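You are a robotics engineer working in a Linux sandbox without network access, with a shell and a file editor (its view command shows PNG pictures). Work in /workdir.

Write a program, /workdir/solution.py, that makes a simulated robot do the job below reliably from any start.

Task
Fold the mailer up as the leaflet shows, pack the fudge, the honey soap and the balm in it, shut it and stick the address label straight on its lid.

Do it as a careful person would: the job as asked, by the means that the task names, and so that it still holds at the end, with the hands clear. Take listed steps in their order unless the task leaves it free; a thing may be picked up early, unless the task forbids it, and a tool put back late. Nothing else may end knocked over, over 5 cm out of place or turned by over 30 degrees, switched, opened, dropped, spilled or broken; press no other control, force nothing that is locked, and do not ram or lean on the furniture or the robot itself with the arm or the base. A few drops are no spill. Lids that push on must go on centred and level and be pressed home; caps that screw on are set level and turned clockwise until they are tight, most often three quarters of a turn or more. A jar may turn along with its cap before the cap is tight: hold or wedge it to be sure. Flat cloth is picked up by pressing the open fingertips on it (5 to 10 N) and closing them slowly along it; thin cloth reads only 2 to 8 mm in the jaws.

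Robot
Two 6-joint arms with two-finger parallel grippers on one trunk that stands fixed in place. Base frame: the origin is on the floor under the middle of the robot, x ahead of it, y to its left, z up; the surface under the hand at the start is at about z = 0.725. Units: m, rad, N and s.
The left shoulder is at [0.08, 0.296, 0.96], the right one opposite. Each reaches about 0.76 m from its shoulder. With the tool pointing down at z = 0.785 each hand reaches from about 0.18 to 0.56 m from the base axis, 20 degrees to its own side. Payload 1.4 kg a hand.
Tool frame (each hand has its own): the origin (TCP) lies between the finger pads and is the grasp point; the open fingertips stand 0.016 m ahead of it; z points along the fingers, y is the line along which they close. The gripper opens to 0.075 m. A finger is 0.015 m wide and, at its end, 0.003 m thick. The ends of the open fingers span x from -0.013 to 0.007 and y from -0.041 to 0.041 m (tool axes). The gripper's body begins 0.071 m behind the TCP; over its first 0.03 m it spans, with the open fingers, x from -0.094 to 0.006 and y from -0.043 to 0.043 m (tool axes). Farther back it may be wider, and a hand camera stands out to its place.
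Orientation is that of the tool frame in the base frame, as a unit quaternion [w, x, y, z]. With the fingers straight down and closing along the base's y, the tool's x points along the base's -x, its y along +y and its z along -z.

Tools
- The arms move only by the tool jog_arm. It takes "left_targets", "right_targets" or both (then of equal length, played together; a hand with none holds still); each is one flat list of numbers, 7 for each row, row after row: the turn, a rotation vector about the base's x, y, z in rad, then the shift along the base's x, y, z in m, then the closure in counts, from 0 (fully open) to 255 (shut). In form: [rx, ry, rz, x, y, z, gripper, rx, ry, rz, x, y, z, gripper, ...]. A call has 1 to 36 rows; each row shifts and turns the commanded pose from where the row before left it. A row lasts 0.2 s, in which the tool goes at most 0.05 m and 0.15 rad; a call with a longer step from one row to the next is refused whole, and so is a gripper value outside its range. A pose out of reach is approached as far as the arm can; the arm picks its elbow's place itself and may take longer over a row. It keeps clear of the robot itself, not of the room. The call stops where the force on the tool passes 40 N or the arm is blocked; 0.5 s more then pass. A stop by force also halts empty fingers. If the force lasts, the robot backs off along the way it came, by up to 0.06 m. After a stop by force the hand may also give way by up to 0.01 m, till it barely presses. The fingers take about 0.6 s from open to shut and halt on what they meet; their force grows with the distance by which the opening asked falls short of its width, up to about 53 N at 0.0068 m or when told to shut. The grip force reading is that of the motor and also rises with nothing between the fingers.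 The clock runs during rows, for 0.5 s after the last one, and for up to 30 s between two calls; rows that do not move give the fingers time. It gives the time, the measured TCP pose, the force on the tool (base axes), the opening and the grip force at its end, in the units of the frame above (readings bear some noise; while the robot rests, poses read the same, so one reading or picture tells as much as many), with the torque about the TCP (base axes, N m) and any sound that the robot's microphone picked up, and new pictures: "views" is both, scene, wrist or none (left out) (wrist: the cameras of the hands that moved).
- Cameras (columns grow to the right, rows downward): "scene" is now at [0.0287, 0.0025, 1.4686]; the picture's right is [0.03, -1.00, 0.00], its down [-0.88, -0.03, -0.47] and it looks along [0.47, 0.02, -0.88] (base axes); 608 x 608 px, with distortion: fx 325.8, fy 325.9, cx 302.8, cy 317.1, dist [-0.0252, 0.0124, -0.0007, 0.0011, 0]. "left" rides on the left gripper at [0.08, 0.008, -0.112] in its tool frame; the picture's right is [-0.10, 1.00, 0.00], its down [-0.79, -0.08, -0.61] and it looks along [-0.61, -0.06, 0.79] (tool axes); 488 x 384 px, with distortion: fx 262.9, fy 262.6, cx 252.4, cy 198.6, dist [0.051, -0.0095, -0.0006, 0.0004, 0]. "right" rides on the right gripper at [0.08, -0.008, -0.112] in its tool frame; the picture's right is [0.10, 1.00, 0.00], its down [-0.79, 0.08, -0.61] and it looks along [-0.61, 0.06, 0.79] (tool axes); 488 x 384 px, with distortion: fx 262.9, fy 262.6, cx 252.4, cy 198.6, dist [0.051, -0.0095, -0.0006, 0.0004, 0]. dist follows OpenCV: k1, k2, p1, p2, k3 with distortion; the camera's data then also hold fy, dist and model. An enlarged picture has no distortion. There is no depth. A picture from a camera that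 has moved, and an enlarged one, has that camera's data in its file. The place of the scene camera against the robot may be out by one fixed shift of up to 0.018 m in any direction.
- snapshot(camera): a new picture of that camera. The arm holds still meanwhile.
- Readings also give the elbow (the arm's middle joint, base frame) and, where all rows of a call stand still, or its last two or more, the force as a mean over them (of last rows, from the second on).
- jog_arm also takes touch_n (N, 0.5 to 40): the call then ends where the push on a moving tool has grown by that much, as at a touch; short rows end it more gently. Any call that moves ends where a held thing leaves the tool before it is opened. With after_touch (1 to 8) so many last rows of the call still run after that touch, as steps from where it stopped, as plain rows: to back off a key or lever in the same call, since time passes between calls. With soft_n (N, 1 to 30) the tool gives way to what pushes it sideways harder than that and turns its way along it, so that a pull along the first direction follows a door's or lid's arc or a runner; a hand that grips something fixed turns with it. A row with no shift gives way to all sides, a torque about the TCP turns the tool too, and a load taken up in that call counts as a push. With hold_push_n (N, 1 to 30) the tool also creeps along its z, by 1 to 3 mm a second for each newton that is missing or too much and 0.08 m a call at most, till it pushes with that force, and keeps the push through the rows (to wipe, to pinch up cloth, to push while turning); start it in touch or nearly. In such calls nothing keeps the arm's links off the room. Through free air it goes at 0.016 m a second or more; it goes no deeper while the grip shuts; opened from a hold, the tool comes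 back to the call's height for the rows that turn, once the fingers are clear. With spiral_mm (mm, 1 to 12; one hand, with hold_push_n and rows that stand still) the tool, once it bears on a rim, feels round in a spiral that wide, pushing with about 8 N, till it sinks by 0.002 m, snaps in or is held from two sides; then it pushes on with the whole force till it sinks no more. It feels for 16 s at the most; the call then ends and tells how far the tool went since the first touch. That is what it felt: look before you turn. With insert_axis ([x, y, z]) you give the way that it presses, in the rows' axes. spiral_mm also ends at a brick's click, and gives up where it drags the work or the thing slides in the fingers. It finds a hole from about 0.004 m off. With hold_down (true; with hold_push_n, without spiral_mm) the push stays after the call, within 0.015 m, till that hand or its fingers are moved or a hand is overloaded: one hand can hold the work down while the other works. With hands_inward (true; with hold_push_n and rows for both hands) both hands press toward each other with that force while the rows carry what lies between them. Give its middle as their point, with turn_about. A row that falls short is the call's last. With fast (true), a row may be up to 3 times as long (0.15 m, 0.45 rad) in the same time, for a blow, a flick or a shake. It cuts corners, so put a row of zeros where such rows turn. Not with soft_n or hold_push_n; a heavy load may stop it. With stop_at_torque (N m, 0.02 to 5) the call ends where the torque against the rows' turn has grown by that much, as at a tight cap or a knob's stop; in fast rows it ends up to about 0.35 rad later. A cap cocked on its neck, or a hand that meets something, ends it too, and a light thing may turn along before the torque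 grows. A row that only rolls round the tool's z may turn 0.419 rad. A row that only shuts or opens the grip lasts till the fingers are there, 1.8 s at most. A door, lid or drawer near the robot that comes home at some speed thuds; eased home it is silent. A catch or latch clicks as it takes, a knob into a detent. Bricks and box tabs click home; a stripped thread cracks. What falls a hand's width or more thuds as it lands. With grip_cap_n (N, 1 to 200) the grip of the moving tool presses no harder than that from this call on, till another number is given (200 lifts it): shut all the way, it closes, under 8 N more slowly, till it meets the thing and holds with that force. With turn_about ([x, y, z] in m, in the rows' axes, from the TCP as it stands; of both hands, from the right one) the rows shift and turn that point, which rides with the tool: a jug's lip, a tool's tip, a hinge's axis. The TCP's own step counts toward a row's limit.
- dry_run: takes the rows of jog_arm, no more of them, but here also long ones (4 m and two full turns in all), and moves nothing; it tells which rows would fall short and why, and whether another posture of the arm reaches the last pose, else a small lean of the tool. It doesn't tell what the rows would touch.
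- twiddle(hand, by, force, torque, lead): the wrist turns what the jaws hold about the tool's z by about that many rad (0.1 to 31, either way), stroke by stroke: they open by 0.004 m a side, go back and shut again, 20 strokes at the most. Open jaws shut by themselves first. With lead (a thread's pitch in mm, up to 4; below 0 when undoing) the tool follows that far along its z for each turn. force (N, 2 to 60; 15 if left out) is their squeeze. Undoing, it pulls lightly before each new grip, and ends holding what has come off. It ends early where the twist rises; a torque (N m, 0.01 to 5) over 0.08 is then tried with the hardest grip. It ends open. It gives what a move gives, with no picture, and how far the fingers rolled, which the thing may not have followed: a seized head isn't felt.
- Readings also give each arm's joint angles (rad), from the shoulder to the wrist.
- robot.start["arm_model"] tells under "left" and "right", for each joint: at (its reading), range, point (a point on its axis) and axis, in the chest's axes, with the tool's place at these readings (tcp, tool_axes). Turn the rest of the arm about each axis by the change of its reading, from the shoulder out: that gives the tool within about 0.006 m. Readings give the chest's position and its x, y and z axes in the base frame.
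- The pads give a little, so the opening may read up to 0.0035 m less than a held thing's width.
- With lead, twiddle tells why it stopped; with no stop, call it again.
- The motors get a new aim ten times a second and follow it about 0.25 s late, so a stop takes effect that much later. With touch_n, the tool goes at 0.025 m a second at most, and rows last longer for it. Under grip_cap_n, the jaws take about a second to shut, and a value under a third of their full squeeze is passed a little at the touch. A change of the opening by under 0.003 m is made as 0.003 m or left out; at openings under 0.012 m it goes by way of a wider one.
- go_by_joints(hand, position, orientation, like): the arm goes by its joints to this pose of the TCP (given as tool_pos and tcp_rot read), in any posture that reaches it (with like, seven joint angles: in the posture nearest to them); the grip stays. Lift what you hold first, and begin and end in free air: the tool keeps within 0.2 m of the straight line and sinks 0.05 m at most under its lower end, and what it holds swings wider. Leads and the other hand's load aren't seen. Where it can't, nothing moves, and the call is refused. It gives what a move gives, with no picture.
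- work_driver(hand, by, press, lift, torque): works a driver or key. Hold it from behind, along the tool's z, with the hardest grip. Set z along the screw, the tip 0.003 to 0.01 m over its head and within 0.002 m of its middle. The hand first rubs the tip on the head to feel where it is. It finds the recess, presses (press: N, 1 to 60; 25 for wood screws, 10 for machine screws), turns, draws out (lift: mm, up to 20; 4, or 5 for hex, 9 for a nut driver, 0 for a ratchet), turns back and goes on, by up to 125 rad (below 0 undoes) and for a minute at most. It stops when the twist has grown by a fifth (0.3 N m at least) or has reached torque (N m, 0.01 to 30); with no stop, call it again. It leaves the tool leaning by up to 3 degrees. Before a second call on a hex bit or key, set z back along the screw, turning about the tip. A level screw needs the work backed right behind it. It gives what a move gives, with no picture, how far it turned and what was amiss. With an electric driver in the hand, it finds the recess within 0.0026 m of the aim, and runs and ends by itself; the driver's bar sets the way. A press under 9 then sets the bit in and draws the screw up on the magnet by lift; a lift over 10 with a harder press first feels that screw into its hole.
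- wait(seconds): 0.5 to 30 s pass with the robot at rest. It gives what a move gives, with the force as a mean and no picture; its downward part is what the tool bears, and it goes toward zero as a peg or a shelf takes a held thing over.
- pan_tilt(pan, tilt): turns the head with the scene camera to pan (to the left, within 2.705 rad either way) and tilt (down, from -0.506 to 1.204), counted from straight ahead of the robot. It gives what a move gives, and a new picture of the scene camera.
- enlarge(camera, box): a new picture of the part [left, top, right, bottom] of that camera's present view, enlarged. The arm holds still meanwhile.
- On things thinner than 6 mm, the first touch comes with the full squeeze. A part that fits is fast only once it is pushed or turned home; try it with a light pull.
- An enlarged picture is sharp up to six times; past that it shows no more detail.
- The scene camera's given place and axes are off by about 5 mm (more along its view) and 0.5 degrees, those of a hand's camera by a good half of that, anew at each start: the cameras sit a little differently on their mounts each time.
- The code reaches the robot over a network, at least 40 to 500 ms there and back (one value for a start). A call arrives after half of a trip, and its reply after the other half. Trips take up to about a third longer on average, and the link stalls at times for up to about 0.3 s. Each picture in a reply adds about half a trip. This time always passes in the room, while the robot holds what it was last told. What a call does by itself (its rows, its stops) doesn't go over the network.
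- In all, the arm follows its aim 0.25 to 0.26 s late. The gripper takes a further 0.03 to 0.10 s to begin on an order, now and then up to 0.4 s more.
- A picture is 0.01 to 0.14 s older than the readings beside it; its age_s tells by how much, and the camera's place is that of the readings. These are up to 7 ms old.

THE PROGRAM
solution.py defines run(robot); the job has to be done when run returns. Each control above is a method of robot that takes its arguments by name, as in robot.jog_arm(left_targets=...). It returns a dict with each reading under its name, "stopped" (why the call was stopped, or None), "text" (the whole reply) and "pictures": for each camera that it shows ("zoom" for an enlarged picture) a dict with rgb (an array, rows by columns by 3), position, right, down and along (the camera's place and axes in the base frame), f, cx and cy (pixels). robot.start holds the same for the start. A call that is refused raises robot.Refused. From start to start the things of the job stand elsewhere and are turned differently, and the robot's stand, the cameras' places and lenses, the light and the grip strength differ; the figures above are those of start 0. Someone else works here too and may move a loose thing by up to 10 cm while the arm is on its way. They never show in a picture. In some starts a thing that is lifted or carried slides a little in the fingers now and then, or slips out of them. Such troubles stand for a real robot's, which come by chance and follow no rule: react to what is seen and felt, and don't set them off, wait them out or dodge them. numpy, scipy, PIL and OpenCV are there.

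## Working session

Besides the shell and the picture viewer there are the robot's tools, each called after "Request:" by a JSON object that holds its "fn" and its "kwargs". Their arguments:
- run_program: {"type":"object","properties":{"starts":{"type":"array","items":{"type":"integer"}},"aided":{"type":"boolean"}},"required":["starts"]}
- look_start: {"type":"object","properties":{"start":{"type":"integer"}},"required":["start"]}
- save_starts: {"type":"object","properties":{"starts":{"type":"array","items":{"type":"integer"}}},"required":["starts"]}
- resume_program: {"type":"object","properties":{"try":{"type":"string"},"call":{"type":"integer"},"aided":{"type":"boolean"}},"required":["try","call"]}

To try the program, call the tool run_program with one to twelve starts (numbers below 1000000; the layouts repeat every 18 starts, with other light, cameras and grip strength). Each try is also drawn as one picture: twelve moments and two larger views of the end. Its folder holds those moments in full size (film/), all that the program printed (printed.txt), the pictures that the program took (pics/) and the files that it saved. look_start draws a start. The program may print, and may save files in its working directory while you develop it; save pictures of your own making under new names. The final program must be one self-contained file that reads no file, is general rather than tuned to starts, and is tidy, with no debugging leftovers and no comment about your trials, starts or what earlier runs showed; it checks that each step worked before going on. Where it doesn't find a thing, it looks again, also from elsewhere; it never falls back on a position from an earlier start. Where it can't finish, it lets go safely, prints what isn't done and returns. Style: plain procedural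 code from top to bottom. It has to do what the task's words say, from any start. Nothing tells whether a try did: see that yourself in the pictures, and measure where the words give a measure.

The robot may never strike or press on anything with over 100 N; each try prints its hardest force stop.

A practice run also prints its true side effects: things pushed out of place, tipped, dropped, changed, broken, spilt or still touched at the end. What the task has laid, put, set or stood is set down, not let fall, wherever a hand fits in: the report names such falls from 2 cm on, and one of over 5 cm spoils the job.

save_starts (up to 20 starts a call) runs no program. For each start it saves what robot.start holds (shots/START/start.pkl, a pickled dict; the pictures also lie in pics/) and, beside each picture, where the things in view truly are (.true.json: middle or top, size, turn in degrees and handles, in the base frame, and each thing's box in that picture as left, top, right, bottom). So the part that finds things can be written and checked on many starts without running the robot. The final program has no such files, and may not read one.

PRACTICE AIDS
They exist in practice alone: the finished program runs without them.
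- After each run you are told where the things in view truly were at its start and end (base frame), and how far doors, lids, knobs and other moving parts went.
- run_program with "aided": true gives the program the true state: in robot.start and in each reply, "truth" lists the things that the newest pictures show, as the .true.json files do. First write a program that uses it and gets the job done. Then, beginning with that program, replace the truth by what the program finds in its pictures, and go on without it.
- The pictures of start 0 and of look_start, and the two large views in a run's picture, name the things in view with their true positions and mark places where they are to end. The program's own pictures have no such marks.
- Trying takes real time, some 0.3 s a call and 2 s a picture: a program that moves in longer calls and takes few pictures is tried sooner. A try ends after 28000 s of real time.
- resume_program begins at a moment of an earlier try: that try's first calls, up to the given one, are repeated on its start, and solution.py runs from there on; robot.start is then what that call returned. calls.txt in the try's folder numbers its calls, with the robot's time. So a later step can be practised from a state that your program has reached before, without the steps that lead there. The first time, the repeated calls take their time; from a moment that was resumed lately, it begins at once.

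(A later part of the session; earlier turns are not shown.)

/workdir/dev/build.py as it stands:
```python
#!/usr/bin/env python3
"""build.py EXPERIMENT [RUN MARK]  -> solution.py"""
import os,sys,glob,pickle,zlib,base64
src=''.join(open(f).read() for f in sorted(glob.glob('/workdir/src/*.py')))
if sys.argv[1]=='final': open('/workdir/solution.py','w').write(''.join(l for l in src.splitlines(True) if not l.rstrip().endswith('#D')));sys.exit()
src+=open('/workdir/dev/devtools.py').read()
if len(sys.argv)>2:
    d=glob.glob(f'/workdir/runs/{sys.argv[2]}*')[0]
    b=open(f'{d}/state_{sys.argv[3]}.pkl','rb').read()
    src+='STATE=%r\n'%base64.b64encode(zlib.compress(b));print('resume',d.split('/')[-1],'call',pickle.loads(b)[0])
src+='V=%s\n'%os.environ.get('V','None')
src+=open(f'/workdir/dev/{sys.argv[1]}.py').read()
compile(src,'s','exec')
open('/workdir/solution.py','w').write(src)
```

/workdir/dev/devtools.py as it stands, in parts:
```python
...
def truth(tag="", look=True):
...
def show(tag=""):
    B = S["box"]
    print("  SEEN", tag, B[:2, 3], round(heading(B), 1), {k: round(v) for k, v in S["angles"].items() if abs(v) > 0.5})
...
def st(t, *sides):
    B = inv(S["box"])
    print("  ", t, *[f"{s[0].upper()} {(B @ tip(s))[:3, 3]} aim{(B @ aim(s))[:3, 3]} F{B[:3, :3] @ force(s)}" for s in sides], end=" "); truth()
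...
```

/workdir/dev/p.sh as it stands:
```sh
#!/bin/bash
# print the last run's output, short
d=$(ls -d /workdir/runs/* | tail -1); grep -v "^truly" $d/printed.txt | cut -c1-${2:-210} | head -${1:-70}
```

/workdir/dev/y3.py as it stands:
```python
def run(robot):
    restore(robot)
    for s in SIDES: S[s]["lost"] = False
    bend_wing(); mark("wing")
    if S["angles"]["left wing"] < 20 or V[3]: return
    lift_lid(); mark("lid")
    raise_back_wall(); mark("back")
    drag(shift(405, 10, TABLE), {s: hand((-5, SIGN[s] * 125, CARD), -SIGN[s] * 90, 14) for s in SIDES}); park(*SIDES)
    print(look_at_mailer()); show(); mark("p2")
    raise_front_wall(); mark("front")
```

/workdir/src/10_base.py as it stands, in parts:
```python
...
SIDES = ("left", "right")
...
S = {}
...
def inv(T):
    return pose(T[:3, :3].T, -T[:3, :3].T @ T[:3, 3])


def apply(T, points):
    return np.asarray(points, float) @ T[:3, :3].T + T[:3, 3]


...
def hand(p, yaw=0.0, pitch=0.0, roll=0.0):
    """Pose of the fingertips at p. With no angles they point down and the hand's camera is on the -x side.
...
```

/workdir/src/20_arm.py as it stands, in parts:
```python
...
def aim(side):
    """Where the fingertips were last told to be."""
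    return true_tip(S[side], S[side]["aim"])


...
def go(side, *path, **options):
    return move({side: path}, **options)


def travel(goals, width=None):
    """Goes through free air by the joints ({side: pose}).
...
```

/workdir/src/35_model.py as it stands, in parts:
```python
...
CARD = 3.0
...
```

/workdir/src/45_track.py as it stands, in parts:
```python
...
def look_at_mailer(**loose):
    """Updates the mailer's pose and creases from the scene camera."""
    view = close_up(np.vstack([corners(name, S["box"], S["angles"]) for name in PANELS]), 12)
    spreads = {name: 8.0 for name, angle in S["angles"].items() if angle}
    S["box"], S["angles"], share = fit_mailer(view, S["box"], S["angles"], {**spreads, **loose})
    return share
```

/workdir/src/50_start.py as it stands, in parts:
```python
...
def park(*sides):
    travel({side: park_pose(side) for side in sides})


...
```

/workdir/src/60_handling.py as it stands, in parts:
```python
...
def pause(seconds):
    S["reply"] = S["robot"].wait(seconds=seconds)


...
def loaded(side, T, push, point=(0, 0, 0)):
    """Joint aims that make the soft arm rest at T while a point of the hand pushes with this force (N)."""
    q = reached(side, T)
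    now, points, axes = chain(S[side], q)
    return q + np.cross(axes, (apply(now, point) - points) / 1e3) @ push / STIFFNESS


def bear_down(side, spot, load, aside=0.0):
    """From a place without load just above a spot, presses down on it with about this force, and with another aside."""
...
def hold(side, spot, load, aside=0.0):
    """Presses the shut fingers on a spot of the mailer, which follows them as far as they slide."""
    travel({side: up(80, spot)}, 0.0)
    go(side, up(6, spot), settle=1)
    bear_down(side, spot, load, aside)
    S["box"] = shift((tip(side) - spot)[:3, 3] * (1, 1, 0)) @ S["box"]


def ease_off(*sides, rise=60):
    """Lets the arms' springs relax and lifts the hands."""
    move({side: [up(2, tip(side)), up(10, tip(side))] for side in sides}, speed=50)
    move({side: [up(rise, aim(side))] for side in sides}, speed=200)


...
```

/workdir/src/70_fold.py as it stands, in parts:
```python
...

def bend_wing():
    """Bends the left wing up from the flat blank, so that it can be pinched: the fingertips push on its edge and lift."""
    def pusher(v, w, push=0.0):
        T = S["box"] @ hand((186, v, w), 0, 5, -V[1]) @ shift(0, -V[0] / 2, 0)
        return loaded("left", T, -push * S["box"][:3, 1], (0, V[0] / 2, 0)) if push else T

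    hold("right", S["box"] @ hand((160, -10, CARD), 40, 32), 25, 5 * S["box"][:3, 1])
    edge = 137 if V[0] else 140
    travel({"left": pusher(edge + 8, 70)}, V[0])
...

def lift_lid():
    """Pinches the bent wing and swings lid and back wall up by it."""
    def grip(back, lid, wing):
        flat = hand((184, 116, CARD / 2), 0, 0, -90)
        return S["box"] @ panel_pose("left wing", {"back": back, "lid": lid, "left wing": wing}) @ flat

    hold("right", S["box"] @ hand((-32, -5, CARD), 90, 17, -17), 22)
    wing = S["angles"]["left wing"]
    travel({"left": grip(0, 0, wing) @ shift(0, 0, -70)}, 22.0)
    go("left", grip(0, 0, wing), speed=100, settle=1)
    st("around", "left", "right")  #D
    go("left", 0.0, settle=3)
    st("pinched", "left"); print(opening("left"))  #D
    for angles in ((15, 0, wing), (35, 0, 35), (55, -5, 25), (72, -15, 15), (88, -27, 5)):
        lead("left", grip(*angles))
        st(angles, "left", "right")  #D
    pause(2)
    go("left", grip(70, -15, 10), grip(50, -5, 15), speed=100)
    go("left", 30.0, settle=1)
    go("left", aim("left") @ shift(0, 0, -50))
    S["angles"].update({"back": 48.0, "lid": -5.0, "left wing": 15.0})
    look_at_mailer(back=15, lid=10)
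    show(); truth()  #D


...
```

Request:
{"fn": "resume_program", "kwargs": {"try": "064_start0", "call": 43, "aided": true}}

```text
start 0: the program ran to its end; ended at 136 s after 38 calls; force stops 0; side effects: none; picture: runs/069_start0/film.png
truly, at the start (base frame, m): mailer middle [0.406, -0.031, 0.726], turned -90.0 degrees; fudge middle [0.55, 0.192, 0.734], turned 158.0 degrees; mailer inside top [0.41, -0.031, 0.728], turned -90.0 degrees; honey soap middle [0.38, 0.367, 0.734], turned -55.0 degrees; balm middle [0.502, 0.295, 0.734], turned 175.0 degrees; address label middle [0.464, -0.336, 0.8], turned -123.0 degrees; mailer left inner wall middle [0.405, 0.164, 0.726], turned to 0.0 degrees (shut 90.0, open 0.0); mailer left wall top middle [0.405, 0.129, 0.726], turned to 0.0 degrees (shut 90.0, open 0.0); mailer left outer wall middle [0.406, 0.094, 0.726], turned to -0.0 degrees (shut 90.0, open 0.0); label feeder middle [0.498, -0.358, 0.762], turned -123.0 degrees; mailer left front ear middle [0.319, 0.084, 0.726], turned to -0.0 degrees (shut 90.0, open 0.0); mailer left back ear middle [0.492, 0.085, 0.726], turned to 0.0 degrees (shut 90.0, open 0.0); mailer left lid wing middle [0.58, 0.075, 0.726], turned to 0.0 degrees (shut 90.0, open 0.0); mailer front wall middle [0.318, -0.031, 0.726], turned to 0.0 degrees (shut 90.0, open 0.0); mailer right inner wall middle [0.406, -0.225, 0.726], turned to 0.0 degrees (shut 90.0, open 0.0); mailer back wall middle [0.494, -0.03, 0.726], turned to -0.0 degrees (shut 90.0, open 0.0)
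truly, at the end (base frame, m): mailer middle [0.331, -0.015, 0.727], turned -87.0 degrees; fudge middle [0.55, 0.192, 0.734], turned 158.0 degrees; mailer inside top [0.335, -0.015, 0.728], turned -87.0 degrees; honey soap middle [0.38, 0.367, 0.734], turned -55.0 degrees; balm middle [0.502, 0.295, 0.734], turned 175.0 degrees; address label middle [0.464, -0.336, 0.8], turned -123.0 degrees; label feeder middle [0.498, -0.358, 0.762], turned -123.0 degrees; mailer right inner wall middle [0.343, -0.209, 0.727], turned to -0.0 degrees (shut 90.0, open 0.0); mailer left inner wall middle [0.32, 0.179, 0.727], turned to -0.0 degrees (shut 90.0, open 0.0); mailer right wall top middle [0.341, -0.175, 0.727], turned to 1.1 degrees (shut 90.0, open 0.0); mailer left wall top middle [0.322, 0.145, 0.727], turned to 0.5 degrees (shut 90.0, open 0.0); mailer right outer wall middle [0.338, -0.14, 0.727], turned to 0.0 degrees (shut 90.0, open 0.0); mailer right front ear middle [0.251, -0.135, 0.727], turned to 0.1 degrees (shut 90.0, open 0.0)
truly, parts that move: mailer left inner wall turns from 90 (shut) to 0 (open) degrees: 0 at the start, 0 to 0 on the way, -0 at the end; mailer left wall top turns from 90 (shut) to 0 (open) degrees: 0 at the start, 0 to 0.6 on the way, 0.5 at the end; mailer left outer wall turns from 90 (shut) to 0 (open) degrees: -0 at the start, -0 to -0 on the way, 0 at the end; mailer left front ear turns from 90 (shut) to 0 (open) degrees: -0 at the start, -0 to -0 on the way, -0 at the end; mailer left back ear turns from 90 (shut) to 0 (open) degrees: 0 at the start, 0 to 0.1 on the way, 0.1 at the end; mailer left lid wing turns from 90 (shut) to 0 (open) degrees: 0 at the start, 0 to 8.9 on the way, 8.9 at the end; mailer front wall turns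 from 90 (shut) to 0 (open) degrees: 0 at the start, 0 to 0 on the way, 0 at the end; mailer right inner wall turns from 90 (shut) to 0 (open) degrees: 0 at the start, 0 to 0 on the way, -0 at the end
     finger [184.2 150.3   0.3]   down L [183.8 125.8   5.2] aim[183.7 124.7  -1. ] F[ 3.5 -0.7  6.4] T 54  box[331, -15, 727],-87,0
     finger [184.7 140.1   1.5]   (1, 3) L [184.1 115.6   6.9] aim[185.8 109.4   3.3] F[-3.5  1.3  2.4] T 56  box[331, -15, 727],-87,0
     finger [185.2 135.3   1.7]   (3.5, 3) L [184.8 111.    7.5] aim[186.5 101.5   5.4] F[ 4.5 -0.6  2.9] T 58  box[331, -15, 727],-87,0
     finger [184.9 135.4   0.6]   (3.5, -1) L [184.5 111.1   6.3] aim[186.5 101.5   1.4] F[-5.1  4.2  6.5] T 60  box[331, -15, 727],-87,0
     finger [184.7 132.5   1.2]   (12, 0) L [184.5 108.3   7.4] aim[188.1  75.4  11.7] F[3.9 7.8 7.5] T 62  box[331, -15, 727],-87,0
     finger [185.5 132.2   2.3]   (12, 3) L [185.3 108.    8.5] aim[188.1  75.4  14.7] F[4.9 7.1 2.6] T 64  box[331, -15, 727],-87,0
     finger [185.9 132.    3.2]   (12, 6) L [185.7 107.8   9.4] aim[188.1  75.4  17.6] F[3.9 6.9 0.5] T 66  box[331, -15, 727],-87,0
     finger [185.7 132.1   3.6]   (12, 9) L [185.4 107.9   9.9] aim[188.1  75.5  20.6] F[-0.   8.3 -1.4] T 68  box[331, -15, 727],-87,0 Lw=1
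     finger [185.6 132.1   8.1]   (12, 13) L [185.4 107.9  14.4] aim[188.   75.5  24.6] F[ 5.1  7.1 -1.4] T 70  box[331, -15, 727],-87,0 Lw=6
     finger [184.8 109.7  35.5]   38 L [184.5  85.8  42.7] aim[187.2  79.1  43.1] F[-1.  -0.1 -1.3] T 72  box[331, -15, 727],-87,0 Lw=9
     finger [187.1  94.7  53.3]   bent L [186.7  70.5  59.8] aim[186.4  69.2  56.1] F[-4.4  2.4  0.7] T 75  box[331, -15, 727],-87,0 Lw=9 Rt=1
  SEEN  [352.  -16.3] 3.2 {'left wing': 9}
T 81  box[331, -15, 727],-87,0 Rt=1
MARK wing call 81 t 135.7
```

```bash
cd /workdir; V="(0.0,10,12,1)" python dev/build.py y3 064 p1
```

```text
resume 064_start0 call 43
```

Request:
{"fn": "resume_program", "kwargs": {"try": "064_start0", "call": 43, "aided": true}}

```text
start 0: the program ran to its end; ended at 134 s after 36 calls; force stops 0; side effects: none; picture: runs/070_start0/film.png
truly, at the start (base frame, m): mailer middle [0.406, -0.031, 0.726], turned -90.0 degrees; fudge middle [0.55, 0.192, 0.734], turned 158.0 degrees; mailer inside top [0.41, -0.031, 0.728], turned -90.0 degrees; honey soap middle [0.38, 0.367, 0.734], turned -55.0 degrees; balm middle [0.502, 0.295, 0.734], turned 175.0 degrees; address label middle [0.464, -0.336, 0.8], turned -123.0 degrees; mailer left inner wall middle [0.405, 0.164, 0.726], turned to 0.0 degrees (shut 90.0, open 0.0); mailer left wall top middle [0.405, 0.129, 0.726], turned to 0.0 degrees (shut 90.0, open 0.0); mailer left outer wall middle [0.406, 0.094, 0.726], turned to -0.0 degrees (shut 90.0, open 0.0); label feeder middle [0.498, -0.358, 0.762], turned -123.0 degrees; mailer left front ear middle [0.319, 0.084, 0.726], turned to -0.0 degrees (shut 90.0, open 0.0); mailer left back ear middle [0.492, 0.085, 0.726], turned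 to 0.0 degrees (shut 90.0, open 0.0); mailer left lid wing middle [0.58, 0.075, 0.726], turned to 0.0 degrees (shut 90.0, open 0.0); mailer front wall middle [0.318, -0.031, 0.726], turned to 0.0 degrees (shut 90.0, open 0.0); mailer right inner wall middle [0.406, -0.225, 0.726], turned to 0.0 degrees (shut 90.0, open 0.0); mailer back wall middle [0.494, -0.03, 0.726], turned to -0.0 degrees (shut 90.0, open 0.0)
truly, at the end (base frame, m): mailer middle [0.331, -0.015, 0.727], turned -87.0 degrees; fudge middle [0.55, 0.192, 0.734], turned 158.0 degrees; mailer inside top [0.335, -0.015, 0.728], turned -87.0 degrees; honey soap middle [0.38, 0.367, 0.734], turned -55.0 degrees; balm middle [0.502, 0.295, 0.734], turned 175.0 degrees; address label middle [0.464, -0.336, 0.8], turned -123.0 degrees; label feeder middle [0.498, -0.358, 0.762], turned -123.0 degrees; mailer right inner wall middle [0.343, -0.209, 0.727], turned to -0.0 degrees (shut 90.0, open 0.0); mailer left inner wall middle [0.32, 0.179, 0.727], turned to -0.0 degrees (shut 90.0, open 0.0); mailer right wall top middle [0.341, -0.175, 0.727], turned to 1.1 degrees (shut 90.0, open 0.0); mailer left wall top middle [0.322, 0.144, 0.727], turned to 0.5 degrees (shut 90.0, open 0.0); mailer right outer wall middle [0.338, -0.14, 0.727], turned to 0.0 degrees (shut 90.0, open 0.0); mailer right front ear middle [0.251, -0.135, 0.727], turned to 0.1 degrees (shut 90.0, open 0.0)
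truly, parts that move: mailer left inner wall turns from 90 (shut) to 0 (open) degrees: 0 at the start, 0 to 0 on the way, -0 at the end; mailer left wall top turns from 90 (shut) to 0 (open) degrees: 0 at the start, 0 to 0.6 on the way, 0.5 at the end; mailer left outer wall turns from 90 (shut) to 0 (open) degrees: -0 at the start, -0 to -0 on the way, 0 at the end; mailer left front ear turns from 90 (shut) to 0 (open) degrees: -0 at the start, -0 to -0 on the way, -0 at the end; mailer left back ear turns from 90 (shut) to 0 (open) degrees: 0 at the start, 0 to 0.1 on the way, 0.1 at the end; mailer left lid wing turns from 90 (shut) to 0 (open) degrees: 0 at the start, 0 to 6.8 on the way, 6.8 at the end; mailer front wall turns from 90 (shut) to 0 (open) degrees: 0 at the start, 0 to 0 on the way, 0 at the end; mailer right inner wall turns from 90 (shut) to 0 (open) degrees: 0 at the start, 0 to 0 on the way, -0 at the end
     finger [182.9 153.4   0.6]   down L [182.9 153.4   0.6] aim[184.2 151.5  -5.5] F[-5.4  1.3  6. ] T 52  box[331, -15, 727],-87,0
     finger [186.2 142.5   1.6]   (1, 3) L [186.2 142.5   1.6] aim[186.3 136.9  -1.9] F[-4.6  1.8  0.7] T 54  box[331, -15, 727],-87,0
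     finger [185.9 137.2   2.3]   (3.5, 3) L [185.9 137.2   2.3] aim[187.  129.1  -0. ] F[2.1 1.2 0.1] T 56  box[331, -15, 727],-87,0
     finger [185.6 137.3   0.7]   (3.5, -1) L [185.6 137.3   0.7] aim[187.  129.1  -4. ] F[-0.2  2.5  7.2] T 58  box[331, -15, 727],-87,0
     finger [185.8 134.2   1.4]   (12, 0) L [185.8 134.2   1.4] aim[188.6 103.4   5. ] F[1.4 7.9 5.2] T 60  box[331, -15, 727],-87,0
     finger [185.1 134.5   1.9]   (12, 3) L [185.1 134.5   1.9] aim[188.6 103.4   8. ] F[4.5 7.  1.8] T 62  box[331, -15, 727],-87,0
     finger [185.7 134.3   3.2]   (12, 6) L [185.7 134.3   3.2] aim[188.6 103.4  11. ] F[ 6.4  7.  -1.5] T 64  box[331, -15, 727],-87,0
     finger [185.6 134.3   5.4]   (12, 9) L [185.6 134.3   5.4] aim[188.5 103.4  14. ] F[ 3.3  6.3 -2.4] T 66  box[331, -15, 727],-87,0 Lw=3
     finger [185.8 133.8   8.6]   (12, 13) L [185.8 133.8   8.6] aim[188.5 103.4  17.9] F[ 1.8  7.  -1.1] T 68  box[331, -15, 727],-87,0 Lw=6
     finger [185.6 112.   37.2]   38 L [185.6 112.   37.2] aim[187.7 106.9  37.2] F[ 2.7  0.1 -1.2] T 70  box[331, -15, 727],-87,0 Lw=7
     finger [185.4  99.2  50.9]   bent L [185.4  99.2  50.9] aim[186.8  96.8  50.7] F[ 3.8 -2.  -0.6] T 73  box[331, -15, 727],-87,0 Lw=7
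  SEEN  [352.  -16.4] 3.2 {'left wing': 6}
T 79  box[331, -15, 727],-87,0 Rt=1
MARK wing call 79 t 133.0
```

```bash
cd /workdir; python - <<'EOF'
s=open('src/70_fold.py').read()
a=s.index('def bend_wing'); b=s.index('def lift_lid')
s=s[:a]+'''def wing_stroke():
    """The shut fingertips slide over the table against the left wing's edge, push on it and lift it."""
    def pusher(angle, w, push=0.0, short=0.0):
        a, before = np.radians((angle, start))
        T = S["box"] @ hand((186, 84 + short + 54 * np.cos(a), w + 54 * (np.sin(a) - np.sin(before))), 0, 5, -12)
        return loaded("left", T, -push * S["box"][:3, 1]) if push else T

    start = max(0.0, S["angles"]["left wing"])
    travel({"left": pusher(start, 70, short=8)}, 0.0)
    go("left", pusher(start, 6, short=8), settle=1)
    bear_down("left", pusher(start, 0, short=8), 6)
    w = apply(inv(S["box"]), aim("left")[:3, 3])[2]
    go("left", *[pusher(start, w + rise, push) for push, rise in ((1, 3), (3.5, 3), (3.5, 3), (3.5, -1), (13, 0))], speed=25, settle=1)
    st("in", "left")  #D
    go("left", *[pusher(start, w + rise, 13) for rise in (2, 4, 6)],
       *[pusher(start + (72 - start) * s, w + 6, push) for s, push in zip(np.arange(1, 9) / 8, (13, 13, 13, 13, 10, 7, 5, 4))], speed=30)
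    pause(3)
    st("bent", "left")  #D
    go("left", pusher(50, w + 20, short=10), pusher(0, 110, short=30), speed=100)


def bend_wing():
    """Bends the left wing up from the flat blank, so that it can be pinched."""
    hold("right", S["box"] @ hand((160, -10, CARD), 40, 32), 25, 5 * S["box"][:3, 1])
    S["angles"]["left wing"] = 0.0
    for _ in range(5):
        wing_stroke()
        S["angles"]["left wing"] += 20
        print(look_at_mailer(**{"left wing": 30})); show()  #D
        if S["angles"]["left wing"] > 28:
            break
    ease_off("right")
    park(*SIDES)
    look_at_mailer()
    show(); truth()  #D


'''+s[b:]
open('src/70_fold.py','w').write(s)
EOF
sed -i 's/ or V\[3\]: return/: return/' dev/y3.py
python dev/build.py y3 064 p1
```

```text
resume 064_start0 call 43
```

Request:
{"fn": "resume_program", "kwargs": {"try": "064_start0", "call": 43, "aided": true}}

```text
start 0: the program ran to its end; ended at 296 s after 152 calls; force stops 1, the hardest at 40 N; side effects: none; picture: runs/071_start0/film.png
truly, at the start (base frame, m): mailer middle [0.406, -0.031, 0.726], turned -90.0 degrees; fudge middle [0.55, 0.192, 0.734], turned 158.0 degrees; mailer inside top [0.41, -0.031, 0.728], turned -90.0 degrees; honey soap middle [0.38, 0.367, 0.734], turned -55.0 degrees; balm middle [0.502, 0.295, 0.734], turned 175.0 degrees; address label middle [0.464, -0.336, 0.8], turned -123.0 degrees; mailer left inner wall middle [0.405, 0.164, 0.726], turned to 0.0 degrees (shut 90.0, open 0.0); mailer left wall top middle [0.405, 0.129, 0.726], turned to 0.0 degrees (shut 90.0, open 0.0); mailer left outer wall middle [0.406, 0.094, 0.726], turned to -0.0 degrees (shut 90.0, open 0.0); label feeder middle [0.498, -0.358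, 0.762], turned -123.0 degrees; mailer left front ear middle [0.319, 0.084, 0.726], turned to -0.0 degrees (shut 90.0, open 0.0); mailer left back ear middle [0.492, 0.085, 0.726], turned to 0.0 degrees (shut 90.0, open 0.0); mailer left lid wing middle [0.58, 0.075, 0.726], turned to 0.0 degrees (shut 90.0, open 0.0); mailer front wall middle [0.318, -0.031, 0.726], turned to 0.0 degrees (shut 90.0, open 0.0); mailer right inner wall middle [0.406, -0.225, 0.726], turned to 0.0 degrees (shut 90.0, open 0.0); mailer back wall middle [0.494, -0.03, 0.726], turned to -0.0 degrees (shut 90.0, open 0.0)
truly, at the end (base frame, m): mailer middle [0.403, 0.009, 0.726], turned -84.0 degrees; fudge middle [0.554, 0.106, 0.734], turned 159.0 degrees; mailer inside top [0.407, 0.009, 0.728], turned -84.0 degrees; honey soap middle [0.38, 0.367, 0.734], turned -55.0 degrees; balm middle [0.502, 0.295, 0.734], turned 175.0 degrees; address label middle [0.464, -0.336, 0.8], turned -123.0 degrees; label feeder middle [0.498, -0.358, 0.762], turned -123.0 degrees; mailer left inner wall middle [0.382, 0.202, 0.728], turned to -0.1 degrees (shut 90.0, open 0.0); mailer right inner wall middle [0.424, -0.184, 0.727], turned to -0.0 degrees (shut 90.0, open 0.0); mailer left wall top middle [0.385, 0.167, 0.727], turned to -0.0 degrees (shut 90.0, open 0.0); mailer left front ear middle [0.325, 0.116, 0.755], turned to 0.0 degrees (shut 90.0, open 0.0); mailer right front ear middle [0.351, -0.113, 0.755], turned to 0.3 degrees (shut 90.0, open 0.0); mailer right wall top middle [0.42, -0.15, 0.727], turned to 0.3 degrees (shut 90.0, open 0.0); mailer left outer wall middle [0.389, 0.133, 0.727], turned to 0.7 degrees (shut 90.0, open 0.0)
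truly, parts that move: mailer left inner wall turns from 90 (shut) to 0 (open) degrees: 0 at the start, -0.1 to 0 on the way, -0.1 at the end; mailer left wall top turns from 90 (shut) to 0 (open) degrees: 0 at the start, 0 to 0.6 on the way, -0 at the end; mailer left outer wall turns from 90 (shut) to 0 (open) degrees: -0 at the start, -0 to 0.8 on the way, 0.7 at the end; mailer left front ear turns from 90 (shut) to 0 (open) degrees: -0 at the start, -0 to -0 on the way, 0 at the end; mailer left back ear turns from 90 (shut) to 0 (open) degrees: 0 at the start, -9.6 to 0.1 on the way, -1.1 at the end; mailer left lid wing turns from 90 (shut) to 0 (open) degrees: 0 at the start, 0 to 75.9 on the way, 29.4 at the end; mailer front wall turns from 90 (shut) to 0 (open) degrees: 0 at the start, 0 to 124.2 on the way, 72.9 at the end; mailer right inner wall turns from 90 (shut) to 0 (open) degrees: 0 at the start, 0 to 0 on the way, -0 at the end
 'back': 78, 'lid': -25}
T 127  box[328, -15, 726],-84,0 Lw=30 Rbe=-1 Rt=1
MARK back call 127 t 207.4
0.9101899827288429
  SEEN  [389.2   6.8] -2.5 {'left wing': 31, 'back': 72, 'lid': -24}
MARK p2 call 143 t 233.3
   under R [-93.4 -18.3   5.5] aim[-108.7  -26.9   -8.9] F[ 0.3 -0.3  2.1] L [125.3  21.2  57.5] aim[126.4  20.7  56.5] F[-1.   0.4  1.3] T 156  box[384, 8, 744],-91,18 B=64 F=1 Lbe=-1 Lw=29 L=-22 Rbe=-1 T=-1
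   held R [-117.1  -16.1    2. ] aim[-126.8  -25.3   -8.9] F[-1.9 -1.4 -0.2] L [ -9.4 -12.4   1.6] aim[-21.2   4.1 -12.8] F[-1.7  1.1 22.9] T 164  box[386, 6, 726],-92,0 B=64 F=16 Lbe=-1 L=-22 Rbe=-1 Rt=1
  SEEN  [407.1   5.3] -2.1 {'left wing': 32, 'back': 65, 'lid': -24, 'front': 17}
   30 R [-114.9  -17.9    9.9] aim[-120.5  -33.8    3.1] F[-4.   2.9 -4.3] T 166  box[386, 6, 726],-92,0 B=64 F=20 Lbe=-1 L=-22 Rbe=-1 Rt=1
   42 R [-108.4  -20.    22.5] aim[-108.4  -40.4   18.2] F[-3.5  6.4 -4.2] T 168  box[386, 6, 726],-92,0 B=64 F=32 Lbe=-1 L=-22 Rbe=-1 Rt=1
   55 R [-95.  -26.8  30.8] aim[-92.3 -45.1  30.6] F[-7.3  1.6 -0.9] T 170  box[392, 4, 726],-89,0 B=66 F=41 Lbe=-1 Lo=1 L=-22 Rbe=-1
   72 R [-68.9 -26.1  48.3] aim[-73.2 -43.2  44.5] F[-4.4  1.4 -2.7] T 172  box[393, 4, 726],-89,0 B=66 F=70 Lbe=-1 Lo=1 L=-22 Rbe=-1
   88 R [-62.2 -28.5  49.8] aim[-66.9 -42.   44.3] F[-4.1  1.2  2. ] T 174  box[393, 4, 726],-89,0 B=66 F=78 Lbe=-1 Lo=1 L=-22 Rbe=-1
   102 R [-47.8 -27.4  50.2] aim[-56.  -38.3  42.6] F[-3.4  0.7  2.7] T 176  box[393, 4, 726],-89,0 B=66 F=93 Lbe=-1 Lo=1 L=-22 Rbe=-1
   115 R [-39.  -27.4  48.1] aim[-48.9 -35.7  38.1] F[-3.8 -2.3  2.9] T 178  box[393, 4, 726],-89,0 B=66 F=104 Lbe=-1 Lo=1 L=-22 Rbe=-1
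   127 R [-30.9 -25.6  40.6] aim[-41.8 -33.1  31.4] F[-4.5 -1.5  3.4] T 180  box[393, 4, 726],-89,0 B=66 F=116 Lbe=-1 Lo=1 L=-22 Rbe=-1
   137 R [-26.5 -25.9  39.9] aim[-35.8 -32.2  27.4] F[-10.8  -1.2  10.9] T 182  box[395, 5, 726],-88,0 B=66 F=117 Lbe=-1 Lo=1 L=-22 Rbe=-1
   145 R [-18.3 -24.8  38. ] aim[-29.8 -31.2  19.5] F[-16.6  -1.5  14.2] T 184  box[401, 8, 726],-85,0 B=66 F=119 Lbe=-1 Lo=1 L=-22 Rbe=-1
   150 R [-14.  -24.3  35.2] aim[-29.8 -31.5  10.5] F[-18.1  -0.6  18.4] T 186  box[403, 9, 726],-84,0 B=66 F=122 Lbe=-1 Lo=1 L=-22 Rbe=-1
   152 R [-13.1 -23.9  34.5] aim[-33.9 -32.7   3.3] F[-18.6   0.1  19.7] T 188  box[403, 9, 726],-84,0 B=66 F=124 Lbe=-1 Lo=1 L=-22 Rbe=-1
  SEEN  [424.    7.3] 6.1 {'left wing': 32, 'back': 67, 'lid': -23, 'front': 76}
T 195  box[403, 9, 726],-84,0 Lo=1
MARK front call 195 t 295.1
```

```bash
cd /workdir; dev/p.sh 90 220 | tail -n +18
```

```text
   (55, -5, 25) L [128.4 115.5 111.6] aim[113.1 108.8 116.5] F[ 6.1  1.9 -3.2] R [-27.7  -4.9   5.1] aim[-47.9 -12.5 -10.8] F[-2.7 -1.6  9.3] T 89  box[332, -15, 731],-87,4 B=44 F=4 Lw=27 L=5
   (72, -15, 15) L [111.9 116.6 120.3] aim[ 87.6 110.9 124.6] F[ 4.5  5.  -4.1] R [-27.7  -5.2   5.1] aim[-47.9 -12.5 -10.8] F[-3.2 -0.9 12.6] T 91  box[332, -16, 731],-87,5 B=57 F=5 Lw=18 L=-2
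   (88, -27, 5) L [ 92.4 116.4 124.3] aim[ 62.7 115.1 124.6] F[5.2 5.3 1. ] R [-28.2  -6.4   5.1] aim[-47.9 -12.5 -10.8] F[-2.8 -1.6 11.7] T 93  box[332, -17, 731],-88,5 B=74 F=5 Lw=8 Lo=1 L=-13 Ro=1
  SEEN  [352.8 -18.8] 2.3 {'left wing': 30, 'back': 33, 'lid': 1}
T 99  box[332, -18, 726],-88,0 B=34 F=1 Lw=30 Rt=1
MARK lid call 99 t 174.5
   behind L [121.4  72.5  29.9] aim[122.   74.   27.2] F[3.5 1.5 0.4] T 101  box[332, -18, 726],-88,0 B=34 F=1 Lw=30
   70 L [86.6 74.6 53.1] aim[83.7 75.4 53. ] F[ 5.2  0.9 -2.8] T 103  box[331, -17, 726],-87,0 B=64 F=1 Lw=30
   88 L [66.4 74.2 56.1] aim[61.9 74.9 56. ] F[ 6.1  0.8 -1.3] T 105  box[330, -17, 726],-87,0 B=83 F=1 Lw=30
   102 L [52.9 73.7 54. ] aim[46.8 75.1 54.7] F[ 5.8  0.6 -1.6] T 107  box[330, -16, 726],-86,0 B=96 F=1 Lw=30
   114 L [41.9 73.8 53.5] aim[34.8 75.8 52.2] F[ 6.3 -0.3 -0.6] T 109  box[330, -16, 726],-86,0 B=107 F=1 Lw=30 L=-2
   126 L [36.8 72.8 49.1] aim[23.7 76.4 45.7] F[ 7.1 -0.5  0.4] T 111  box[328, -16, 726],-85,0 B=111 F=1 Lw=30 L=-7
   137 L [30.4 71.8 44.6] aim[ 9.4 78.2 38.1] F[9.  2.6 4.1] T 113  box[327, -15, 726],-85,0 B=117 F=1 Lw=30 L=-14
   146 L [19.4 71.9 37.8] aim[-4.5 81.4 29.6] F[9.4 2.5 4.9] T 115  box[327, -15, 726],-84,0 B=130 F=1 Lw=30 L=-32
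   154 L [13.8 72.1 32.8] aim[-11.5  83.8  22.4] F[ 7.2  3.1 11.4] T 117  box[327, -15, 726],-84,0 B=136 F=1 Lbe=-3 Lw=30 L=-40 Rbe=-3
   156 L [12.3 72.5 31.7] aim[-13.8  85.8  18.4] F[10.   2.  11.2] T 119  box[327, -15, 726],-84,0 B=138 F=1 Lbe=-7 Lw=30 L=-42 Rbe=-7
  SEEN  [348.7 -16.5] 5.7 {'left wing': 32, 'back': 78, 'lid': -25}
T 127  box[328, -15, 726],-84,0 Lw=30 Rbe=-1 Rt=1
MARK back call 127 t 207.4
0.9101899827288429
  SEEN  [389.2   6.8] -2.5 {'left wing': 31, 'back': 72, 'lid': -24}
MARK p2 call 143 t 233.3
   under R [-93.4 -18.3   5.5] aim[-108.7  -26.9   -8.9] F[ 0.3 -0.3  2.1] L [125.3  21.2  57.5] aim[126.4  20.7  56.5] F[-1.   0.4  1.3] T 156  box[384, 8, 744],-91,18 B=64 F=1 Lbe=-1 Lw=29 L=-22 Rbe=-1 T=-1
   held R [-117.1  -16.1    2. ] aim[-126.8  -25.3   -8.9] F[-1.9 -1.4 -0.2] L [ -9.4 -12.4   1.6] aim[-21.2   4.1 -12.8] F[-1.7  1.1 22.9] T 164  box[386, 6, 726],-92,0 B=64 F=16 Lbe=-1 L=-22 Rbe=-1 Rt=1
  SEEN  [407.1   5.3] -2.1 {'left wing': 32, 'back': 65, 'lid': -24, 'front': 17}
   30 R [-114.9  -17.9    9.9] aim[-120.5  -33.8    3.1] F[-4.   2.9 -4.3] T 166  box[386, 6, 726],-92,0 B=64 F=20 Lbe=-1 L=-22 Rbe=-1 Rt=1
   42 R [-108.4  -20.    22.5] aim[-108.4  -40.4   18.2] F[-3.5  6.4 -4.2] T 168  box[386, 6, 726],-92,0 B=64 F=32 Lbe=-1 L=-22 Rbe=-1 Rt=1
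   55 R [-95.  -26.8  30.8] aim[-92.3 -45.1  30.6] F[-7.3  1.6 -0.9] T 170  box[392, 4, 726],-89,0 B=66 F=41 Lbe=-1 Lo=1 L=-22 Rbe=-1
   72 R [-68.9 -26.1  48.3] aim[-73.2 -43.2  44.5] F[-4.4  1.4 -2.7] T 172  box[393, 4, 726],-89,0 B=66 F=70 Lbe=-1 Lo=1 L=-22 Rbe=-1
   88 R [-62.2 -28.5  49.8] aim[-66.9 -42.   44.3] F[-4.1  1.2  2. ] T 174  box[393, 4, 726],-89,0 B=66 F=78 Lbe=-1 Lo=1 L=-22 Rbe=-1
   102 R [-47.8 -27.4  50.2] aim[-56.  -38.3  42.6] F[-3.4  0.7  2.7] T 176  box[393, 4, 726],-89,0 B=66 F=93 Lbe=-1 Lo=1 L=-22 Rbe=-1
   115 R [-39.  -27.4  48.1] aim[-48.9 -35.7  38.1] F[-3.8 -2.3  2.9] T 178  box[393, 4, 726],-89,0 B=66 F=104 Lbe=-1 Lo=1 L=-22 Rbe=-1
   127 R [-30.9 -25.6  40.6] aim[-41.8 -33.1  31.4] F[-4.5 -1.5  3.4] T 180  box[393, 4, 726],-89,0 B=66 F=116 Lbe=-1 Lo=1 L=-22 Rbe=-1
   137 R [-26.5 -25.9  39.9] aim[-35.8 -32.2  27.4] F[-10.8  -1.2  10.9] T 182  box[395, 5, 726],-88,0 B=66 F=117 Lbe=-1 Lo=1 L=-22 Rbe=-1
   145 R [-18.3 -24.8  38. ] aim[-29.8 -31.2  19.5] F[-16.6  -1.5  14.2] T 184  box[401, 8, 726],-85,0 B=66 F=119 Lbe=-1 Lo=1 L=-22 Rbe=-1
   150 R [-14.  -24.3  35.2] aim[-29.8 -31.5  10.5] F[-18.1  -0.6  18.4] T 186  box[403, 9, 726],-84,0 B=66 F=122 Lbe=-1 Lo=1 L=-22 Rbe=-1
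   152 R [-13.1 -23.9  34.5] aim[-33.9 -32.7   3.3] F[-18.6   0.1  19.7] T 188  box[403, 9, 726],-84,0 B=66 F=124 Lbe=-1 Lo=1 L=-22 Rbe=-1
  SEEN  [424.    7.3] 6.1 {'left wing': 32, 'back': 67, 'lid': -23, 'front': 76}
T 195  box[403, 9, 726],-84,0 Lo=1
MARK front call 195 t 295.1
```

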